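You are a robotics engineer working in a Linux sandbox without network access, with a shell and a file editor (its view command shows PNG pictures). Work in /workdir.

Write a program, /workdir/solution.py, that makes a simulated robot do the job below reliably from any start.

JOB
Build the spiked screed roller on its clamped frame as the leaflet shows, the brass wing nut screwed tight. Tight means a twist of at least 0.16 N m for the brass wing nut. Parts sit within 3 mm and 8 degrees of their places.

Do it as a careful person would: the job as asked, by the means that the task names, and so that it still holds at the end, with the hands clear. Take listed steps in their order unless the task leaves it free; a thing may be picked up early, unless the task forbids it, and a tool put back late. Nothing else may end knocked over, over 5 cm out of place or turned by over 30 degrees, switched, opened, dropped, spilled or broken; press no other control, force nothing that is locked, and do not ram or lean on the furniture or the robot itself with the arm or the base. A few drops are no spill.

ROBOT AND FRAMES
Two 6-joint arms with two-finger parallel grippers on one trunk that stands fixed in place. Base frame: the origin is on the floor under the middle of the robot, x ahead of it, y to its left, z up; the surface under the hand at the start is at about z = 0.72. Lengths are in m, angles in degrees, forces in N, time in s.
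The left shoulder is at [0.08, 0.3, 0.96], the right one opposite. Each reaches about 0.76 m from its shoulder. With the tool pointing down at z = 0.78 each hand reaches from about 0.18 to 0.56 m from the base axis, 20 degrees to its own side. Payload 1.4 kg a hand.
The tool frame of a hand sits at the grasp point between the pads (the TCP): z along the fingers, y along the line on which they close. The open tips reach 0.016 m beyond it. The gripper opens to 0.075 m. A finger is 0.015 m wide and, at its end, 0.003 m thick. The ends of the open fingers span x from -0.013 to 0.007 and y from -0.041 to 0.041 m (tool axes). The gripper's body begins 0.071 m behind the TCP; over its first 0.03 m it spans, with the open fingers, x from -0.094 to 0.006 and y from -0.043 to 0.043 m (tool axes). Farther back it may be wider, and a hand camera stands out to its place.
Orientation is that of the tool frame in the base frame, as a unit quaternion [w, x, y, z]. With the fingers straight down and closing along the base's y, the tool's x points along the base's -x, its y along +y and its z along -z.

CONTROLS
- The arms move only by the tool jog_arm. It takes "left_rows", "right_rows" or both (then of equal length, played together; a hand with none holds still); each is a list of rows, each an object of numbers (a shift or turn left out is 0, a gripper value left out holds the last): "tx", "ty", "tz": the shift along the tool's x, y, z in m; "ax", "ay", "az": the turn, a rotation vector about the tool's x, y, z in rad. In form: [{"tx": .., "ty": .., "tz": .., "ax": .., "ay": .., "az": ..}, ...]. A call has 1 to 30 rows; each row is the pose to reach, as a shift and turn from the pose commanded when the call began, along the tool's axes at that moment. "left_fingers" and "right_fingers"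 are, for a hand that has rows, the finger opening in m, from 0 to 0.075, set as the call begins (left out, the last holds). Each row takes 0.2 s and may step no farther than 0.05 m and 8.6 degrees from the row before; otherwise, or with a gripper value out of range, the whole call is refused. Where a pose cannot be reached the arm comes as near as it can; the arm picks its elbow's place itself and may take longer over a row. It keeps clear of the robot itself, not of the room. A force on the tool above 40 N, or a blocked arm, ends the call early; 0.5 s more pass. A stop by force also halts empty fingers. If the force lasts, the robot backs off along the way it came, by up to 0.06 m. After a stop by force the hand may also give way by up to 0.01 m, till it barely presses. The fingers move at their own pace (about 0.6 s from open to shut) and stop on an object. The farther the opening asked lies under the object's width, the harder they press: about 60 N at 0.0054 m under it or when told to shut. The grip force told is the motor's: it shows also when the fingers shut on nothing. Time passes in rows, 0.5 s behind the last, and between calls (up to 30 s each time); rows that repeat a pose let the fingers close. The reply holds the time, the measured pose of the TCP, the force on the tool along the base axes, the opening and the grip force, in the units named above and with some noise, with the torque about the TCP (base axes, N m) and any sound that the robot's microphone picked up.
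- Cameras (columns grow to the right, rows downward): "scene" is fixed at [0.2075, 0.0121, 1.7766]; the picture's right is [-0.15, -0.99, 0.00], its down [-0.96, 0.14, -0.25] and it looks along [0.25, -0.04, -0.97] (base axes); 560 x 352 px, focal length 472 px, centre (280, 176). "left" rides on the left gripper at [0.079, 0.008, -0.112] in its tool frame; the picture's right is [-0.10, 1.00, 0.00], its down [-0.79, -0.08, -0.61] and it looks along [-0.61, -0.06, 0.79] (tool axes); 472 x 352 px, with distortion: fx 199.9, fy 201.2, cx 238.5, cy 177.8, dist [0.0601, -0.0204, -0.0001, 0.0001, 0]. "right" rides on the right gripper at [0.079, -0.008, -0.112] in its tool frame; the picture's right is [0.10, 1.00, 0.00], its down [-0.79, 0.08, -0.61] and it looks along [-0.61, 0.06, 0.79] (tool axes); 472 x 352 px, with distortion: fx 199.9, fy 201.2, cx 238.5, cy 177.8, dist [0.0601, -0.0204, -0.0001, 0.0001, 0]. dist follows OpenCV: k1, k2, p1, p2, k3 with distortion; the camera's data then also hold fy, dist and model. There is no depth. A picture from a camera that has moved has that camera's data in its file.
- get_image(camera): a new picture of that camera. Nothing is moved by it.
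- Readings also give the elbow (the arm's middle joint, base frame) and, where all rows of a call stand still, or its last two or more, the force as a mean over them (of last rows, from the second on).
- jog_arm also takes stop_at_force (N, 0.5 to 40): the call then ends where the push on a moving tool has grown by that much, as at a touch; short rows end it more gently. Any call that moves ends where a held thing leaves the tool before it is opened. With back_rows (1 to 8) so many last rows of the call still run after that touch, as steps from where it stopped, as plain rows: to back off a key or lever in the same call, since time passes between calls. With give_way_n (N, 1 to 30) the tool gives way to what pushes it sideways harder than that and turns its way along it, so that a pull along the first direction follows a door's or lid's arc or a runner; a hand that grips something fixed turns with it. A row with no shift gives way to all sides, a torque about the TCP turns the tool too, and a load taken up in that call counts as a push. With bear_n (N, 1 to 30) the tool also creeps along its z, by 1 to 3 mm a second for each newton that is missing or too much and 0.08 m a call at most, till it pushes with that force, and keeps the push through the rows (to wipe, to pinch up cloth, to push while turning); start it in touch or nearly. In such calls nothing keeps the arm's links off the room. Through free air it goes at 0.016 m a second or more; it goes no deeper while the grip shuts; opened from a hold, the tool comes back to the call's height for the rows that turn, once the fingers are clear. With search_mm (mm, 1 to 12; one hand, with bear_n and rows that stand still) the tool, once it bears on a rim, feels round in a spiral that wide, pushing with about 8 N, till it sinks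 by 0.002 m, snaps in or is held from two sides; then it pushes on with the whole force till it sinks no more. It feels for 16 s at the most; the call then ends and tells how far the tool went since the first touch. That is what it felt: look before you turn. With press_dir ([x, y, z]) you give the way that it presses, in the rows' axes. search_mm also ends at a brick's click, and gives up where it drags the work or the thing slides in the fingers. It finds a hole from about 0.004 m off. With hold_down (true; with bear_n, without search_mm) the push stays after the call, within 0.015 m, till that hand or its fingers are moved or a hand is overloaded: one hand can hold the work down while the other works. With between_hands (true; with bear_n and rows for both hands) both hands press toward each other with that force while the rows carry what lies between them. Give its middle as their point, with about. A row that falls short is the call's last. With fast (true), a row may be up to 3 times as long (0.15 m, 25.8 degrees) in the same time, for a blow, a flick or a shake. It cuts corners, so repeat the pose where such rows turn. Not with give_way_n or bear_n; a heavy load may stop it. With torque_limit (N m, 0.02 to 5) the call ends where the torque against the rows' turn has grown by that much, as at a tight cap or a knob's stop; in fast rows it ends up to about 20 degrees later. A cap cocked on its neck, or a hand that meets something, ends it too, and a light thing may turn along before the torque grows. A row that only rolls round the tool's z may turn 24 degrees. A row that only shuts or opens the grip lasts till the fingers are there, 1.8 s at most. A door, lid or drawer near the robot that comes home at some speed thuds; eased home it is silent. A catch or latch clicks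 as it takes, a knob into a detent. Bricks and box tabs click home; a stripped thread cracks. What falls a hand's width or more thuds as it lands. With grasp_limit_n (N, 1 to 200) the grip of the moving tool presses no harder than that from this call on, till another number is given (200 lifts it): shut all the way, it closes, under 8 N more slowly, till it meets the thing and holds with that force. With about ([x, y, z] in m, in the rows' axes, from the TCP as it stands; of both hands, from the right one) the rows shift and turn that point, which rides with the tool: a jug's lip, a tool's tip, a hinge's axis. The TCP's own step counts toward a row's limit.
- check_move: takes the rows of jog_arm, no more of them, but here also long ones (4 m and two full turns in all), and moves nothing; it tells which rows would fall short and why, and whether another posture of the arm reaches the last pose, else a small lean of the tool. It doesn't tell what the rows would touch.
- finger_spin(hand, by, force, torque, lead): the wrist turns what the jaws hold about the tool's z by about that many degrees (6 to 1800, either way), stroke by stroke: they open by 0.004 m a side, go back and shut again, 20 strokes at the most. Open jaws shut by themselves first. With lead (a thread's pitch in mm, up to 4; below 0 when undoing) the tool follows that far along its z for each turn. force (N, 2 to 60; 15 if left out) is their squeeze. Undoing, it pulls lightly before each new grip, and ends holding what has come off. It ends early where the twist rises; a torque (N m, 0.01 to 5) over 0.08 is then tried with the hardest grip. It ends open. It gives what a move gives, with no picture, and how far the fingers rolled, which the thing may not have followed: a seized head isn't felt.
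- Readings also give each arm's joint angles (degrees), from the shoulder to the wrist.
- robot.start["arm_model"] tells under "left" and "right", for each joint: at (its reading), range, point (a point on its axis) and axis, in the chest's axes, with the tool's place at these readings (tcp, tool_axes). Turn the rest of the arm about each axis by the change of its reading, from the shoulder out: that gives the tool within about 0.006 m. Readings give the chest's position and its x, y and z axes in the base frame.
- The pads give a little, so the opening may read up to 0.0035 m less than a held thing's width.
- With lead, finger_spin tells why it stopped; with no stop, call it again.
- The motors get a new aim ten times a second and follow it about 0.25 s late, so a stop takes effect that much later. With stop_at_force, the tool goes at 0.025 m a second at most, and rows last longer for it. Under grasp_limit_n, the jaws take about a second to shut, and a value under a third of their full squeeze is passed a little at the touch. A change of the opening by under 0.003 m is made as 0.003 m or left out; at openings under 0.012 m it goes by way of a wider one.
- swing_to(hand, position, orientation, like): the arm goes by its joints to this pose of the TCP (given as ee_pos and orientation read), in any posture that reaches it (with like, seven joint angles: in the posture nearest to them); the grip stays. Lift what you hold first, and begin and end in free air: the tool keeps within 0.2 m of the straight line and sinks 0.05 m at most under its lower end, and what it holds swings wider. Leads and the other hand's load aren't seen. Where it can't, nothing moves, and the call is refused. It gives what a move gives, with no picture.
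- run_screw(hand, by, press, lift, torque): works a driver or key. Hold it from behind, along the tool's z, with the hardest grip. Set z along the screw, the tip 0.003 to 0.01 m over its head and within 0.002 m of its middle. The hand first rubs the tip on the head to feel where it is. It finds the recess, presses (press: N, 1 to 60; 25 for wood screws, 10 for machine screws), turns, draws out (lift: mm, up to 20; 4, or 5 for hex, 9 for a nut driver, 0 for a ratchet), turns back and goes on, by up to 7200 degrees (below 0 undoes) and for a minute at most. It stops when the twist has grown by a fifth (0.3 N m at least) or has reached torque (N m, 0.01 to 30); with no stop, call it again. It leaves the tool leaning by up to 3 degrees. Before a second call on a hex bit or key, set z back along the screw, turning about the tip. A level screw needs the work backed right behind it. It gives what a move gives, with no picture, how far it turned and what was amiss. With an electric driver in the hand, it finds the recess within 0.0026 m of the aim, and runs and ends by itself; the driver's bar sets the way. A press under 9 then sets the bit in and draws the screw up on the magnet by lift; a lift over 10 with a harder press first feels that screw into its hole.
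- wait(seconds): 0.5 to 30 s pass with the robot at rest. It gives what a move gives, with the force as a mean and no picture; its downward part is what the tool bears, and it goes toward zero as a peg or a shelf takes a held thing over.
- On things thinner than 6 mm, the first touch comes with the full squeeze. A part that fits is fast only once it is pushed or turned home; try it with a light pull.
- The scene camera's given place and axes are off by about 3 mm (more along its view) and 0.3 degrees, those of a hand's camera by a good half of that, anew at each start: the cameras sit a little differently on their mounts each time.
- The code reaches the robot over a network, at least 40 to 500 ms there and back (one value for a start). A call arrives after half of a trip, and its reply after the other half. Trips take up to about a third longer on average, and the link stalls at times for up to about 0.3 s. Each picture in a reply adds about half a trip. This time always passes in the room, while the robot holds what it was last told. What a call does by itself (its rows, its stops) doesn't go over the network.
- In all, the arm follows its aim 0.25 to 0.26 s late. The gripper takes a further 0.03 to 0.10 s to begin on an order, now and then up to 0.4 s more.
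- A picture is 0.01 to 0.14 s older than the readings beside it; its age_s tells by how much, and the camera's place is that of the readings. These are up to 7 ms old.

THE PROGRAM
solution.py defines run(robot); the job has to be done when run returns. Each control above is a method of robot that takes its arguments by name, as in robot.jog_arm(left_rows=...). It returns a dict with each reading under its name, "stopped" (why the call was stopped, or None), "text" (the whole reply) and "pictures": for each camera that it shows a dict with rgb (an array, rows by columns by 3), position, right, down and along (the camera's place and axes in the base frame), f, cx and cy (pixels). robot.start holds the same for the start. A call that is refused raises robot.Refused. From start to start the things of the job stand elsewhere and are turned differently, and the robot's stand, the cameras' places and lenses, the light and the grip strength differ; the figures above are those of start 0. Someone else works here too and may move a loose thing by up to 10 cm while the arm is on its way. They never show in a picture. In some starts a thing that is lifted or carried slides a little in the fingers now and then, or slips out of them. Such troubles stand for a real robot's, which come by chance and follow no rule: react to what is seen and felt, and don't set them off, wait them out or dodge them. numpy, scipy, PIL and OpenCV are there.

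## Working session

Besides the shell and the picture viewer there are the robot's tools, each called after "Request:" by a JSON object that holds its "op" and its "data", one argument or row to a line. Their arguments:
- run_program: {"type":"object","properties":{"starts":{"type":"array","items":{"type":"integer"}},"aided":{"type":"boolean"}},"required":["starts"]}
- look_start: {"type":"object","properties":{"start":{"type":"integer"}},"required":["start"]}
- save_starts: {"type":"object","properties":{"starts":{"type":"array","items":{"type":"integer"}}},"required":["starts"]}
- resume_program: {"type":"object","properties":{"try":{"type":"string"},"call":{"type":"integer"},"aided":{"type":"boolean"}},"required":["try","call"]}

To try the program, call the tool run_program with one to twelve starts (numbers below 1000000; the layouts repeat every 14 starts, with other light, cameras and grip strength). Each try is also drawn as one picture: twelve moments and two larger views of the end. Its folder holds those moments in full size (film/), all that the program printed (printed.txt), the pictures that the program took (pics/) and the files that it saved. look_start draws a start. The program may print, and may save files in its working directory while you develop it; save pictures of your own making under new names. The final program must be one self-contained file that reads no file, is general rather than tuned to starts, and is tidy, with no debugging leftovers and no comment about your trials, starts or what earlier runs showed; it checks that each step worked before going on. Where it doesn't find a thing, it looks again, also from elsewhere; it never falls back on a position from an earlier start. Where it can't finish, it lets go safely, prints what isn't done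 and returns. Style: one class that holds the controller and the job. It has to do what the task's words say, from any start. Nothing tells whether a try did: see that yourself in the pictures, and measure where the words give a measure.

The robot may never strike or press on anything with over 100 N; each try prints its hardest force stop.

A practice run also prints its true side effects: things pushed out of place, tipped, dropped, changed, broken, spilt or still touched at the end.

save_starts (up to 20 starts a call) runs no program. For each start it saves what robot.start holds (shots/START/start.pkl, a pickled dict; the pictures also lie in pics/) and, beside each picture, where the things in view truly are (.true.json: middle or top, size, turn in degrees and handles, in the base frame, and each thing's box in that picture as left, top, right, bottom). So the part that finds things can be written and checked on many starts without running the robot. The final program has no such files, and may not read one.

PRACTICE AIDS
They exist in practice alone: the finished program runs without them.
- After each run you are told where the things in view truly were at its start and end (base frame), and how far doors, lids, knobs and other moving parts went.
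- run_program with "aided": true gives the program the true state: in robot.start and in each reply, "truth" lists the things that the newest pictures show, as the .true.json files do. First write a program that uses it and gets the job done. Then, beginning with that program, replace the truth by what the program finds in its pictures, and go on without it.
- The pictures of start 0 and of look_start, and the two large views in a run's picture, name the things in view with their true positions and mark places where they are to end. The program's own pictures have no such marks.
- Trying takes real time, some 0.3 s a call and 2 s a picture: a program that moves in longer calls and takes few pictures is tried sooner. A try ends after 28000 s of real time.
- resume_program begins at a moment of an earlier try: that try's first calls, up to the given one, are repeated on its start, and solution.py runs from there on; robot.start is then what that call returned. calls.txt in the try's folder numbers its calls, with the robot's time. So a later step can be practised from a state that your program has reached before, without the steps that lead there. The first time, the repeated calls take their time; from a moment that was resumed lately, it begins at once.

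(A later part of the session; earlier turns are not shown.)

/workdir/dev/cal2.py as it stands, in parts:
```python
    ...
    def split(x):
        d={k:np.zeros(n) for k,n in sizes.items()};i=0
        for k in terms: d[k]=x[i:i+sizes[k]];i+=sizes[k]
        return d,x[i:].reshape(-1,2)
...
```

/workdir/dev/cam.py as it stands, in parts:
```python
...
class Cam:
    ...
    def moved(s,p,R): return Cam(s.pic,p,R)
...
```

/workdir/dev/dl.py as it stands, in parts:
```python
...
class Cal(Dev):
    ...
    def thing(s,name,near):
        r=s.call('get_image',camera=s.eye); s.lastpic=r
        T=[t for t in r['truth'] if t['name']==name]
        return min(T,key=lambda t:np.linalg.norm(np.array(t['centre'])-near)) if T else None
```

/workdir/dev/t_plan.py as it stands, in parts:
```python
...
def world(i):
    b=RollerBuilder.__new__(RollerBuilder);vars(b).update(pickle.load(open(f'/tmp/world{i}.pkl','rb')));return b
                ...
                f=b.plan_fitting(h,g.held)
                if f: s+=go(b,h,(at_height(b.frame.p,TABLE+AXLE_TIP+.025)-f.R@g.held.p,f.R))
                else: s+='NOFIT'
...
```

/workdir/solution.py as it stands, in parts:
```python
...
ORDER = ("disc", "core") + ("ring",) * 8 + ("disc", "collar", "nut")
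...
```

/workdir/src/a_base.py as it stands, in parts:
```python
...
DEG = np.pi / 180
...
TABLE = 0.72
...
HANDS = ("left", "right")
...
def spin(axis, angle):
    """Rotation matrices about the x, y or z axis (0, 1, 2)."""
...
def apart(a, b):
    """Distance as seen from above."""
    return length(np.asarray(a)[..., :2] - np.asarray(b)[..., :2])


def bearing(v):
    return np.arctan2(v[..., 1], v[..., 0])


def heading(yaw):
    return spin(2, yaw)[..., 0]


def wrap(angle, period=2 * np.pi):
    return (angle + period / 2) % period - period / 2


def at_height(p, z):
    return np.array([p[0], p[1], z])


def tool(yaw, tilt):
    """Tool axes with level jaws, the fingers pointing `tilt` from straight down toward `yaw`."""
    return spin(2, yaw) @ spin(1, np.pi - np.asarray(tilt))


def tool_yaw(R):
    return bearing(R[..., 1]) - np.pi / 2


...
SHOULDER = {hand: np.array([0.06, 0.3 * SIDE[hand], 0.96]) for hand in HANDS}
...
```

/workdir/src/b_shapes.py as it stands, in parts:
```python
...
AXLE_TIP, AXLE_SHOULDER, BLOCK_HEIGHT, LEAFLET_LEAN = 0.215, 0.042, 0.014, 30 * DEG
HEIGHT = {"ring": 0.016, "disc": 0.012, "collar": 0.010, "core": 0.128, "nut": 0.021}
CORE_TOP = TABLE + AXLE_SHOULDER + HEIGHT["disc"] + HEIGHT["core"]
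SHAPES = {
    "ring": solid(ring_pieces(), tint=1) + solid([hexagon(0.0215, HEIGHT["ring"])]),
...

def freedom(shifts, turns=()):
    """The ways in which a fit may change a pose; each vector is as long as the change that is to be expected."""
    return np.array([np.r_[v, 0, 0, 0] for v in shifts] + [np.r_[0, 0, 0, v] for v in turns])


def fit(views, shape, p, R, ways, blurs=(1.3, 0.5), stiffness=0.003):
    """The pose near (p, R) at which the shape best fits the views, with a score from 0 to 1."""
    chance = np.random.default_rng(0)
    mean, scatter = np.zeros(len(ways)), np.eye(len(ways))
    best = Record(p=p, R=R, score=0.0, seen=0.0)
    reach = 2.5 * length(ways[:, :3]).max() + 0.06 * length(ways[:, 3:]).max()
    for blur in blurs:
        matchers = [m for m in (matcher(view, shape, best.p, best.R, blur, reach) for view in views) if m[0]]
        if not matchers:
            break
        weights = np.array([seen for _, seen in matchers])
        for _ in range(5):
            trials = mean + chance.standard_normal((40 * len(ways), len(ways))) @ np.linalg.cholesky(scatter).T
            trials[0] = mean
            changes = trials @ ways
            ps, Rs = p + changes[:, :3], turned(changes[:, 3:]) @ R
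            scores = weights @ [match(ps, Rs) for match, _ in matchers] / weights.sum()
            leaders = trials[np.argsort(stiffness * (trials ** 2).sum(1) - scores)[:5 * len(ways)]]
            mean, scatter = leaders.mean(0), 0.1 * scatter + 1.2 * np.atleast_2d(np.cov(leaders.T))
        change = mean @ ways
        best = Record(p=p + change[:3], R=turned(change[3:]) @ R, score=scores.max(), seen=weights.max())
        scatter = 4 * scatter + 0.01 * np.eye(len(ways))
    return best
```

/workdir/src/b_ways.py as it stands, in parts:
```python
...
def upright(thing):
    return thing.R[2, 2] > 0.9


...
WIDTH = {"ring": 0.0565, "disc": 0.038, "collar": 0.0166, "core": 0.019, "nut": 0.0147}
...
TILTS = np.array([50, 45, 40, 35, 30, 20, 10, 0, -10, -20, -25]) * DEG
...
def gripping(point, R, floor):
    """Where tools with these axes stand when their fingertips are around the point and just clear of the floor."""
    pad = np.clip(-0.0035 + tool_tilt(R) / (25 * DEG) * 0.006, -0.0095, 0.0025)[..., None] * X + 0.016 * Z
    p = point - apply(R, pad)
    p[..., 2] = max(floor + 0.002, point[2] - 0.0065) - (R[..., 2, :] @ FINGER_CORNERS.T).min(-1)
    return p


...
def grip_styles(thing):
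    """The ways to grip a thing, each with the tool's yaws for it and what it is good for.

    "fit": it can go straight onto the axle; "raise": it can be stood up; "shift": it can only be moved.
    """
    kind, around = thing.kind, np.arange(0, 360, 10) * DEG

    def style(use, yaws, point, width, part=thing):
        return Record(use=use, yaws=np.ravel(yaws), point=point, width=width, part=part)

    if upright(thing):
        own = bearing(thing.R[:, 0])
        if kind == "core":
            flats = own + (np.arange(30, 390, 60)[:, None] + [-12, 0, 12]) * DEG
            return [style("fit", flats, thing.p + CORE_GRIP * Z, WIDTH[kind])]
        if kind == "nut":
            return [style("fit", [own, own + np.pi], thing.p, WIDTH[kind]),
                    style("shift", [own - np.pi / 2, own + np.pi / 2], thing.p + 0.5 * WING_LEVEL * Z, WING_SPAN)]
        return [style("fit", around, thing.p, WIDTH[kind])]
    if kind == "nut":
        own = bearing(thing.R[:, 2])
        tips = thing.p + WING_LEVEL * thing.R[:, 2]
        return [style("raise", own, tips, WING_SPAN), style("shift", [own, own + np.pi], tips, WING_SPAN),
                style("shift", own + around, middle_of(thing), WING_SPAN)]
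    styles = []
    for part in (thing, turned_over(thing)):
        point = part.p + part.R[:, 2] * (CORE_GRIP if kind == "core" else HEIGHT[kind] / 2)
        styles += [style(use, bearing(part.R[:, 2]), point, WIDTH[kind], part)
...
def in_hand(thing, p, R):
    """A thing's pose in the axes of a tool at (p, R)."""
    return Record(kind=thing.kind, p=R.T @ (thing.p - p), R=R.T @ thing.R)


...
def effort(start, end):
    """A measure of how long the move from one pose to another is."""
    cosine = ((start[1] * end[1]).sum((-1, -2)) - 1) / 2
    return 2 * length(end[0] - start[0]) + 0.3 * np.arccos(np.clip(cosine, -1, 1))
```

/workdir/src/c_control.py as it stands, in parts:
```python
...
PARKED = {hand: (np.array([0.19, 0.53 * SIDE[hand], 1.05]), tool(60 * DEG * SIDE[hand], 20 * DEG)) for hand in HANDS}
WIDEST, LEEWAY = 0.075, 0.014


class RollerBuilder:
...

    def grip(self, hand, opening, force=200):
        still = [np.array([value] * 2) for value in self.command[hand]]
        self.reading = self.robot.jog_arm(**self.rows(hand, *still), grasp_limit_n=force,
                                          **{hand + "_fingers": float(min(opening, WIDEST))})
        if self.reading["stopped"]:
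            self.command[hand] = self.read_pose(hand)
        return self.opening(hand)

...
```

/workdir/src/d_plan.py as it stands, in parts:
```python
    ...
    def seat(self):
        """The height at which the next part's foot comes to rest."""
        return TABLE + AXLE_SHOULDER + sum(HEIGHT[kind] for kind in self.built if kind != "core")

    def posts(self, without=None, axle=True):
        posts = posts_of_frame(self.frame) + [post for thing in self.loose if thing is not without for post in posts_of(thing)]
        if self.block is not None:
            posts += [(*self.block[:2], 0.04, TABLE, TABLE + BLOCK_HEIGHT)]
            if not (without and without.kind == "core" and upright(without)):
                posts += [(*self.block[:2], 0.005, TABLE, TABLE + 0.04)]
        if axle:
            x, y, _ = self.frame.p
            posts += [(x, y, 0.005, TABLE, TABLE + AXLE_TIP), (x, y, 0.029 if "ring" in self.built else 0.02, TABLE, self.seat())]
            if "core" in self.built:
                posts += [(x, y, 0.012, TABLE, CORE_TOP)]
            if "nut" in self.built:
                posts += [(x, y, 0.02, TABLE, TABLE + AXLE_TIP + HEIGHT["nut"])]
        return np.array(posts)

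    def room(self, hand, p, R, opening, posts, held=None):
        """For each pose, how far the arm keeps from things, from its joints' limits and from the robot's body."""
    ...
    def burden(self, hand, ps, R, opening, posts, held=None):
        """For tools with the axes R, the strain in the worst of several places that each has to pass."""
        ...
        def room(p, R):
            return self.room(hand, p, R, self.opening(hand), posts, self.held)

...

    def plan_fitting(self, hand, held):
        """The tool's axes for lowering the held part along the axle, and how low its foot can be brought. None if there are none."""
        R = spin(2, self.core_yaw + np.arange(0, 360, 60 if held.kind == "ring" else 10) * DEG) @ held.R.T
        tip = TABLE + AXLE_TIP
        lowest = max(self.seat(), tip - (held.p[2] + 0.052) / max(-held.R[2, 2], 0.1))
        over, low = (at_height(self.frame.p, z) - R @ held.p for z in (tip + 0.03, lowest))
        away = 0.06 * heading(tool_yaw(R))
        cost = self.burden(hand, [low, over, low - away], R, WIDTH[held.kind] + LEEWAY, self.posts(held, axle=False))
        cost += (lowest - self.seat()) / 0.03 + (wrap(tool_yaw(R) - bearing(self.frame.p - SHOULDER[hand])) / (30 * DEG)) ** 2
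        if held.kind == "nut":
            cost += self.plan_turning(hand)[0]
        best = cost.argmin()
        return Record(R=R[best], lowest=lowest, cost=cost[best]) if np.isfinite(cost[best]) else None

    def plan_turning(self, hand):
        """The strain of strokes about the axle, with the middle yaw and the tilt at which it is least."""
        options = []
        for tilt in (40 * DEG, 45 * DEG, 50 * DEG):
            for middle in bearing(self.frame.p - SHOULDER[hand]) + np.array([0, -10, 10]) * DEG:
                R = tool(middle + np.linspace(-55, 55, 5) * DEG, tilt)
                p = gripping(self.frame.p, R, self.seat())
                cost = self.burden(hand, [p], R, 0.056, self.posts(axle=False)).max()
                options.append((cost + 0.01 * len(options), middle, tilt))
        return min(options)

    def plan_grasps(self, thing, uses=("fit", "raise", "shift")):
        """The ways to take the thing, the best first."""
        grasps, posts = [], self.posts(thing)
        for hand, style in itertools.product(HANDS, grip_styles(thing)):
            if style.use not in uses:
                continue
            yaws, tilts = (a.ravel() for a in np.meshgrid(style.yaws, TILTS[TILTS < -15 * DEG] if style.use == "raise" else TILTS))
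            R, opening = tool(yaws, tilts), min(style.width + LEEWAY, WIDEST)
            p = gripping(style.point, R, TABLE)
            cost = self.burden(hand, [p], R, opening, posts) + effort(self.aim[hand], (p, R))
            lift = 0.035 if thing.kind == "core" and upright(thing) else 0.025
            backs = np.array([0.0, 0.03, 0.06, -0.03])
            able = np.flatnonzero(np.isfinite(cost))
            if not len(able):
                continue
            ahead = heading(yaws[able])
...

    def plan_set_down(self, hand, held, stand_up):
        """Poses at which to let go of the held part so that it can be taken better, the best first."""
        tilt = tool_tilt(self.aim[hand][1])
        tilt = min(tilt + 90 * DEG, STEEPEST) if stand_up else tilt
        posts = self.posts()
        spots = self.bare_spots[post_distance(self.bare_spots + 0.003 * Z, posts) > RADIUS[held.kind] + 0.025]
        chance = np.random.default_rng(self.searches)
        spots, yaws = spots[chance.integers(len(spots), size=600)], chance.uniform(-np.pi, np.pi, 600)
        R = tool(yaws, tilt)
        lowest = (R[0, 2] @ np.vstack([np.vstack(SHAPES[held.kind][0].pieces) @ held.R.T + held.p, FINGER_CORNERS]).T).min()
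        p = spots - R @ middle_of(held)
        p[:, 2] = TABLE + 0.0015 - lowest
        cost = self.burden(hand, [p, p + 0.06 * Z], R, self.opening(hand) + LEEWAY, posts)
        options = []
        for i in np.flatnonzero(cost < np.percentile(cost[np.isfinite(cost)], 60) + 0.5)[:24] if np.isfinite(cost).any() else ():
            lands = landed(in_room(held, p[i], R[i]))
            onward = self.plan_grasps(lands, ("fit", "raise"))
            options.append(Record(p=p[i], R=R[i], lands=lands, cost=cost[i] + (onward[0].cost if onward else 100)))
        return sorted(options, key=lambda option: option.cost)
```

```bash
cd /workdir; cat > dev/t_range.py <<'E'
exec(open('/workdir/dev/t_plan.py').read().split("if __name__")[0])
for i in range(14):
    b=world(i);b.loose=[];b.built=list(ORDER[:12]);out=[]
    for hand in HANDS:
        mid=bearing(b.frame.p-SHOULDER[hand]);s='%s r=%.3f'%(hand[0],apart(b.frame.p,SHOULDER[hand]))
        for tilt in (30,40,50,60,70,80):
            d=np.arange(-130,131,5);R=tool(mid+d*DEG,tilt*DEG);p=gripping(b.frame.p,R,.93)
            r=b.room(hand,p,R,.056,b.posts(axle=False));ok=(r.joints>6*DEG)&(r.things>.01)&(r.body>-0.0)
            k=len(d)//2
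            if not ok[k]: s+='   --/-- ';continue
            lo=k
            while lo>0 and ok[lo-1]: lo-=1
            hi=k
            while hi<len(d)-1 and ok[hi+1]: hi+=1
            s+=' %4d/%3d'%(d[lo],d[hi])
        out.append(s)
    print(i,' | '.join(out))
E
python dev/t_range.py; cat runs/016_start0/printed.txt | tail -32 | cut -c1-200;  cat runs/017_start0/printed.txt | tail -40 | cut -c1-200
```

```text
0 l r=0.528  -60/ 60  -70/ 65  -70/ 70  -75/ 70  -70/ 70  -70/ 70 | r r=0.465  -75/ 75  -75/ 75  -75/ 75  -75/ 75  -70/ 75  -70/ 70
1 l r=0.531  -45/ 45  -60/ 60  -65/ 65  -70/ 70  -70/ 70  -70/ 70 | r r=0.406  -90/ 90  -85/ 85  -80/ 85  -75/ 80  -70/ 70  -65/ 65
2 l r=0.471  -75/ 75  -75/ 75  -75/ 75  -75/ 75  -70/ 70  -70/ 70 | r r=0.531  -50/ 55  -65/ 65  -70/ 70  -70/ 70  -70/ 70  -70/ 70
3 l r=0.526  -50/ 50  -65/ 65  -70/ 70  -70/ 70  -70/ 70  -65/ 70 | r r=0.400  -90/ 90  -85/ 85  -80/ 80  -75/ 75  -70/ 75  -65/ 60
4 l r=0.445  -80/ 80  -80/ 80  -80/ 80  -75/ 75  -70/ 75  -70/ 70 | r r=0.563  -20/ 20  -50/ 50  -60/ 60  -65/ 65  -65/ 65  -70/ 65
5 l r=0.562    0/  5  -45/ 45  -55/ 55  -60/ 60  -65/ 65  -65/ 70 | r r=0.449  -80/ 80  -80/ 80  -80/ 80  -75/ 75  -75/ 75  -70/ 70
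6 l r=0.470  -70/ 70  -70/ 75  -70/ 75  -70/ 75  -70/ 70  -70/ 70 | r r=0.530  -50/ 50  -60/ 65  -65/ 70  -70/ 70  -70/ 70  -70/ 70
7 l r=0.531  -50/ 50  -65/ 60  -70/ 65  -70/ 70  -70/ 70  -70/ 65 | r r=0.470  -75/ 75  -75/ 75  -75/ 75  -75/ 75  -70/ 75  -70/ 70
8 l r=0.655   --/--    --/--   -20/ 20  -40/ 40  -50/ 50  -60/ 55 | r r=0.353  -90/ 90  -85/ 85  -80/ 80  -75/ 75  -70/ 70  -65/ 65
9 l r=0.445  -75/ 80  -75/ 80  -75/ 75  -75/ 75  -70/ 75  -70/ 70 | r r=0.565  -20/ 20  -50/ 50  -60/ 60  -65/ 65  -65/ 65  -70/ 70
10 l r=0.499  -60/ 65  -70/ 70  -70/ 70  -70/ 70  -70/ 70  -70/ 70 | r r=0.500  -65/ 60  -70/ 70  -70/ 70  -70/ 70  -70/ 70  -70/ 70
11 l r=0.531  -55/ 55  -65/ 65  -70/ 70  -70/ 70  -70/ 70  -65/ 70 | r r=0.404  -85/ 85  -80/ 80  -80/ 80  -75/ 75  -70/ 70  -65/ 65
12 l r=0.530  -50/ 50  -65/ 65  -70/ 70  -70/ 70  -70/ 70  -70/ 70 | r r=0.385  -95/ 95  -90/ 90  -85/ 85  -80/ 80  -70/ 70  -65/ 65
13 l r=0.535  -55/ 55  -65/ 65  -70/ 70  -70/ 70  -70/ 70  -65/ 70 | r r=0.535  -40/ 40  -55/ 55  -65/ 65  -70/ 65  -70/ 70  -70/ 70
  nut  [(0.943, 173.0)]
0 0.0384 0.0384 yaw 82.9 -6.7 -0.03 0.11 [-0.9 -0.7  1.6] None  nut  [(0.943, 83.0)]
1 0.0147 0.0147 yaw 83.1 -6.7 0.0 0.11 [ 0.7 -1.4  1.4] None  nut  [(0.943, -7.0)]
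2 0.0384 0.0384 yaw 82.9 -6.9 -0.04 0.08 [ 1.4 -1.   0.5] None  nut  [(0.942, -97.0)]
3 0.0147 0.0147 yaw 83.0 -6.8 0.04 0.11 [ 1.3 -0.7  0.3] None  nut  [(0.942, 173.0)]
4 0.0384 0.0384 yaw 83.0 -6.8 -0.03 0.09 [ 0.5 -1.2  0.7] None  nut  [(0.942, 83.0)]
5 0.0147 0.0147 yaw 83.1 -6.6 -0.03 0.06 [ 1.  -0.6  0. ] None  nut  [(0.941, -7.0)]
6 0.0384 0.0384 yaw 82.9 -6.9 0.0 0.11 [-0.1 -0.7  1.2] None  nut  [(0.941, -97.0)]
7 0.0147 0.0147 yaw 83.1 -6.6 -0.01 0.15 [ 1.  -0.8  1. ] None  nut  [(0.941, 174.0)]
8 0.0384 0.0384 yaw 82.9 -6.9 -0.04 0.07 [ 0.7 -0.5  0.1] None  nut  [(0.94, 84.0)]
9 0.0147 0.0147 yaw 82.9 -6.8 -0.04 0.08 [-0.1 -0.9  0.9] None  nut  [(0.94, -5.0)]
10 0.0384 0.0384 yaw 83.0 -6.8 -0.03 0.07 [ 0.6 -0.6  0.6] None  nut  [(0.94, -95.0)]
11 0.0147 0.0147 yaw 82.8 -6.8 0.03 0.06 [ 0.3 -0.9  0.7] None  nut  [(0.939, 176.0)]
12 0.0384 0.0384 yaw 82.9 -6.9 -0.06 0.1 [-0.1 -0.5 -0.2] None  nut  [(0.939, 86.0)]
13 0.0147 0.0147 yaw 83.0 -6.7 -0.06 0.08 [ 0.8 -0.7 -0.1] None  nut  [(0.939, -3.0)]
14 0.0384 0.0384 yaw 83.1 -6.8 -0.03 0.06 [ 0.6 -0.8  0.6] None  nut  [(0.939, -93.0)]
15 0.0147 0.0147 yaw 83.0 -6.6 -0.03 0.09 [ 0.4 -0.9  0.5] None  nut  [(0.938, 177.0)]
16 0.0384 0.0384 yaw 83.0 -6.9 -0.01 0.06 [ 0.6 -0.6 -0. ] None  nut  [(0.938, 87.0)]
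17 0.0147 0.0147 yaw 83.1 -6.6 -0.04 0.11 [ 1.6 -1.6 -0.4] None  nut  [(0.938, -1.0)]
18 0.0384 0.0384 yaw 82.9 -6.6 -0.02 0.05 [ 0.7 -0.6  0.8] None  nut  [(0.937, -91.0)]
19 0.0147 0.0147 yaw 82.9 -6.8 -0.04 0.1 [ 0.1 -0.4  0.8] None  nut  [(0.937, -180.0)]
20 0.0384 0.0384 yaw 83.0 -7.0 -0.06 0.05 [ 0.3 -0.7  1. ] None  nut  [(0.937, 90.0)]
21 0.0147 0.0144 yaw 82.8 -6.7 -0.03 0.11 [ 2.  -0.9  0.8] None  nut  [(0.936, 2.0)]
22 0.0381 0.0358 yaw 83.2 -8.1 0.0 -0.18 [ 5.5 -1.3  2.4] None  nut  [(0.936, -74.0)]
  stopped: jog_arm stopped in row 2 (right hand): the torque grew by the amount asked; the commanded pose is now the measured one
23 0.0141 0.0141 yaw 83.4 83.6 0.43 0.54 [-1.4  3.3  2.3] None  nut  [(0.936, -75.0)]
  nut  [(0.926, -75.0)]
free 105.33353803005056 [0.04, 0.03, 0.04] [8.5, 2.3, 1.5]
0 cmd 105.0 yaw 105.0 0.0154 [0.01, -0.01, 0.03] [1.8, 1.2, -0.5] [-1.9 -0.3 -2.4] None  nut  [(0.926, -75.0)]
1 cmd 101.0 yaw 101.2 0.0154 [-0.08, 0.03, 0.03] [5.7, 1.9, 1.3] [-1.  -1.6 -2. ] None  nut  [(0.926, -75.0)]
2 cmd 97.0 yaw 97.2 0.0154 [-0.04, 0.01, 0.0] [4.0, 0.7, 0.6] [-1.7 -0.3 -2.1] None  nut  [(0.926, -75.0)]
3 cmd 93.0 yaw 93.2 0.0154 [0.01, 0.02, 0.04] [3.1, -0.3, 1.6] [-1.7 -0.  -2.2] None  nut  [(0.926, -75.0)]
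4 cmd 89.0 yaw 89.3 0.0154 [0.06, -0.05, 0.0] [-3.6, -2.0, -0.4] [-1.9 -0.3 -2.6] None  nut  [(0.926, -75.0)]
5 cmd 85.0 yaw 84.9 0.0154 [0.0, -0.04, -0.04] [-6.1, -0.8, 0.5] [-0.8 -1.4 -2.2] None  nut  [(0.926, -75.0)]
6 cmd 81.0 yaw 81.8 0.0154 [-0.06, 0.22, 0.35] [3.5, 0.0, 2.0] [-1.4  0.1 -1.8] None  nut  [(0.926, -75.0)]
7 cmd 77.0 yaw 79.7 0.0157 [-0.23, 0.77, 1.04] [5.1, -0.7, 0.9] [-1.1  0.3 -1.8] None  nut  [(0.926, -75.0)]
8 cmd 73.0 yaw 76.7 0.0166 [0.01, 0.85, 1.41] [8.6, -1.1, 1.8] [-0.6  0.5 -1.7] None  nut  [(0.926, -75.0)]
9 cmd 69.0 yaw 73.2 0.0176 [-0.04, 0.8, 1.36] [4.1, -2.3, -0.1] [ 0.1  0.7 -2. ] None  nut  [(0.926, -75.0)]
10 cmd 65.0 yaw 70.1 0.0186 [-0.14, 0.86, 1.7] [6.2, -3.5, 2.0] [ 0.8  0.9 -2. ] None  nut  [(0.926, -75.0)]
11 cmd 61.0 yaw 66.8 0.0198 [-0.09, 0.7, 1.7] [1.6, -3.8, -1.1] [ 1.   0.4 -2.2] None  nut  [(0.926, -75.0)]
12 cmd 57.0 yaw 62.8 0.0211 [0.01, 0.81, 1.84] [8.2, -2.6, 1.6] [ 1.5 -0.3 -1.4] None  nut  [(0.926, -75.0)]
13 cmd 53.0 yaw 58.4 0.0221 [0.2, 0.71, 1.62] [3.3, -5.2, 1.2] [ 0.9 -2.  -2. ] None  nut  [(0.926, -75.0)]
14 cmd 49.0 yaw 53.2 0.023 [0.22, 0.78, 1.4] [7.0, -2.8, 3.0] [ 0.3 -3.7 -2. ] None  nut  [(0.925, -75.0)]
15 cmd 45.0 yaw 48.6 0.0237 [0.3, 0.64, 1.16] [-0.3, -5.7, 0.3] [-0.5 -5.2 -2.3] None  nut  [(0.925, -75.0)]
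16 cmd 41.0 yaw 43.8 0.0243 [0.36, 0.63, 0.97] [3.1, -4.9, 2.9] [-1.2 -6.2 -2.5] None  nut  [(0.925, -75.0)]
17 cmd 37.0 yaw 38.7 0.0246 [0.4, 0.5, 0.75] [0.9, -4.9, 3.2] [-2.4 -7.  -2.6] None  nut  [(0.925, -75.0)]
  nut  [(0.926, -75.0)]
  nut  [(0.926, -75.0)]
```

```bash
cd /workdir
python - <<'E'
s=open('src/b_shapes.py').read()
old=s[s.index('def freedom'):s.index('def fit(')]
new='''def freedom(shifts, turns=(), lever=(0, 0, 0)):
    """The ways in which a fit may change a pose; each vector is as long as the change that is to be expected.

    `lever` leads from the point that the turns are about to the shape's origin.
    """
    return np.array([np.r_[v, 0, 0, 0] for v in shifts] + [np.r_[np.cross(v, lever), v] for v in turns])


'''
s=s.replace(old,new)
s=s.replace('CORE_TOP = TABLE + AXLE_SHOULDER + HEIGHT["disc"] + HEIGHT["core"]\n','TIP, CORE_TOP = TABLE + AXLE_TIP, TABLE + AXLE_SHOULDER + HEIGHT["disc"] + HEIGHT["core"]\n')
open('src/b_shapes.py','w').write(s)

s=open('src/b_ways.py').read()
s=s.replace('''    def style(use, yaws, point, width, part=thing):
        return Record(use=use, yaws=np.ravel(yaws), point=point, width=width, part=part)
''','''    def style(use, yaws, point, width, part=thing, short=0.0):
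        return Record(use=use, yaws=np.ravel(yaws), point=point, width=width, part=part, short=short)
''')
s=s.replace('''        return [style("fit", around, thing.p, WIDTH[kind])]
''','''        return [style("fit", around, thing.p, WIDTH[kind]),
                style("shift", [around, around + 5 * DEG], thing.p, WIDTH[kind], short=0.6 * HEIGHT[kind])]
''')
s=s.replace('''    "fit": it can go straight onto the axle; "raise": it can be stood up; "shift": it can only be moved.
''','''    "fit": it can go straight onto the axle; "raise": it can be stood up; "shift": it can only be moved.
    A short grip stays behind the middle of a part that is hard to get at.
''')
open('src/b_ways.py','w').write(s)

s=open('src/d_plan.py').read()
old=s[s.index('    def plan_fitting'):s.index('    def plan_set_down')]
new='''    def plan_fitting(self, hand, held):
        """The tool's axes for lowering the held part along the axle, and how low its foot can be brought.

        None if there are none. The nut needs room for its first clockwise stroke as well.
        """
        R = spin(2, self.core_yaw + np.arange(0, 360, 60 if held.kind == "ring" else 10) * DEG) @ held.R.T
        lowest = max(self.seat(), TIP - (held.p[2] + 0.052) / max(-held.R[2, 2], 0.1))
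        over, low = (at_height(self.frame.p, z) - R @ held.p for z in (TIP + 0.03, lowest))
        away = 0.06 * heading(tool_yaw(R))
        cost = self.burden(hand, [low, over, low - away], R, WIDTH[held.kind] + LEEWAY, self.posts(axle=False))
        cost += (lowest - self.seat()) / 0.03 + (wrap(tool_yaw(R) - bearing(self.frame.p - SHOULDER[hand])) / (30 * DEG)) ** 2
        if held.kind == "nut":
            cost = np.mean([np.roll(cost, k) for k in range(round(FIRST_STROKE / (10 * DEG)) + 1)], 0)
        best = (cost + effort(self.aim[hand], (over, R))).argmin()
        return Record(R=R[best], lowest=lowest, cost=cost[best]) if np.isfinite(cost[best]) else None

    def plan_turning(self):
        """The hands and tilts for turning the nut, each with the yaws between which it can swing, the widest first."""
        options = []
        for hand, tilt in itertools.product(HANDS, np.array([50, 45, 55, 60]) * DEG):
            middle, swings = bearing(self.frame.p - SHOULDER[hand]), np.arange(0, 85, 5) * DEG
            R = tool(middle + np.r_[swings, -swings], tilt)
            room = self.room(hand, gripping(self.frame.p, R, self.seat()), R, NUT_CLEAR, self.posts(axle=False))
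            free = ((room.joints > 6 * DEG) & (room.things > 0.008) & (room.body > 0)).reshape(2, -1)
            up, down = swings[np.maximum(free.cumprod(1).sum(1) - 1, 0)]
            options.append(Record(hand=hand, tilt=tilt, first=middle + up, last=middle - down))
        return sorted(options, key=lambda option: -round(min(option.first - option.last, 140 * DEG) + 0.1 * (option.hand == self.hand), 3))

    def plan_grasps(self, thing, uses=("fit", "raise", "shift")):
        """The ways to take the thing, the best first."""
        grasps, posts = [], self.posts(thing)
        lift = PEG_CLEAR if thing.kind == "core" and upright(thing) else 0.003
        for style, hand in itertools.product(grip_styles(thing), HANDS):
            if style.use not in uses or style.short and any(grasp.cost < 8 for grasp in grasps):
                continue
            tilts = TILTS[TILTS < -15 * DEG] if style.use == "raise" else TILTS
            yaws, tilts = (a.ravel() for a in np.meshgrid(style.yaws, tilts))
            R, opening = tool(yaws, tilts), min(style.width + LEEWAY - 0.6 * style.short, WIDEST)
            ahead = heading(yaws) * np.copysign(1, tilts)[:, None]
            p = gripping(style.point, R, TABLE) - style.short * ahead
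            cost = self.burden(hand, [p, p + lift * Z], R, opening, posts) + effort(self.aim[hand], (p, R))
            able = np.flatnonzero(np.isfinite(cost))
            if not len(able):
                continue
            backs = np.array([0.0, 0.03, 0.06, -0.03])
            readies = [p[able] + max(lift, 0.025) * Z - back * ahead[able] for back in backs]
            views = [ready + 0.055 * Z - np.copysign(0.03, back) * ahead[able] for ready, back in zip(readies, backs)]
            ways = np.array([self.burden(hand, [view, ready, (view + ready) / 2, (ready + p[able]) / 2], R[able], opening, posts)
                             + 10 * abs(back) for ready, view, back in zip(readies, views, backs)])
            fittings = {}
            for n, (i, way) in enumerate(zip(able, ways.argmin(0))):
                held, use = in_hand(style.part, p[i], R[i]), style.use
                total = cost[i] + 0.5 * ways[way, n] + (tilts[i] > 47 * DEG)
                if use == "fit":
                    key = tilts[i], thing.kind == "ring" and round(yaws[i] / DEG) % 60
                    if key not in fittings:
                        fittings[key] = self.plan_fitting(hand, held)
                    use = "fit" if fittings[key] else "shift"
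                    total += fittings[key].cost if fittings[key] else 0
                if np.isfinite(total) and use in uses:
                    grasps.append(Record(thing=thing, hand=hand, use=use, held=held, width=style.width, opening=opening,
                                         force=LIGHT_GRIP if style.short else FULL_GRIP, cost=total + 12 * (use == "shift"),
                                         R=R[i], p=p[i], lift=lift, ready=readies[way][n], view=views[way][n]))
        return sorted(grasps, key=lambda grasp: grasp.cost)

'''
s=s.replace(old,new).replace('TABLE + AXLE_TIP','TIP')
open('src/d_plan.py','w').write(s)
s=open('src/c_control.py').read()
s=s.replace('WIDEST, LEEWAY = 0.075, 0.014\n','''WIDEST, LEEWAY, PEG_CLEAR = 0.075, 0.014, 0.035
FULL_GRIP, LIGHT_GRIP = 200, 30
NUT_CLEAR, PITCH, FIRST_STROKE, TWIST = 0.056, 0.00125, 110 * DEG, 0.45
''').replace('force=200','force=FULL_GRIP')
open('src/c_control.py','w').write(s)
E
sed -i 's/TABLE+AXLE_TIP/TIP/' dev/t_plan.py
(python dev/t_plan.py 0 4 5 12 > /tmp/o1 2>&1 &  python dev/t_plan.py 7 8 13 > /tmp/o2 2>&1; wait); cat /tmp/o1 /tmp/o2
```

```text
0 60s diR45/4 coR45/0 riR45/3 riR45/2 riR45/2 riR45/1 riR45/1 riL30/1 riL35/1 riL50/4 diL45/1 coR20/1 nuR[shift]10/13>1 nuR[raise]-20/1>2 nuR30/2
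4 86s diL45/4 coL45/1 riL45/3 riL45/2 riL45/2 riL45/1 riL45/1 riL35/1 riL20/1 riL[shift]50/17>1 riL45/0 diL45/1 coL45/1 nuL[raise]-20/1>2 nuL35/2
5 52s diR45/3 coR45/0 riR45/3 riR45/2 riR45/2 riR45/1 riR45/1 riL35/2 riL45/1 riL45/2 diL45/1 coR20/1 nuL[shift]45/17>1 nuL[raise]-20/1>3 nuR30/3
12 59s diR45/4 coR45/1 riR45/3 riR45/2 riR45/2 riR45/1 riR45/1 riR30/1 riR10/2 riR50/3 diR10/1 coL50/9 nuR[shift]50/17>2 nuR[raise]-20/1>2 nuR20/2
7 85s diR45/4 coR45/0 riR45/3 riR45/2 riR45/2 riR45/1 riR45/1 riR45/1 riL50/4 riL50/4 diR[shift]50/17>1 diR45/0 coR35/1 nuR[raise]-20/5>2 nuR30/2
8 69s diR45/3 coR45/4 riR45/3 riR45/2 riR45/2 riR45/1 riR45/1 riR35/1 riR20/1 riR45/2 diR45/1 coR45/1 nuR[shift]-25/14>1 nuR[raise]-20/1>2 nuR35/2
13 44s diR45/4 coR45/1 riR45/3 riR45/2 riR45/2 riR45/1 riL45/1 riL45/1 riL35/1 riL45/2 diL30/1 coL45/1 nuL[shift]45/13>1 nuL[raise]-20/1>2 nuL45/2
```

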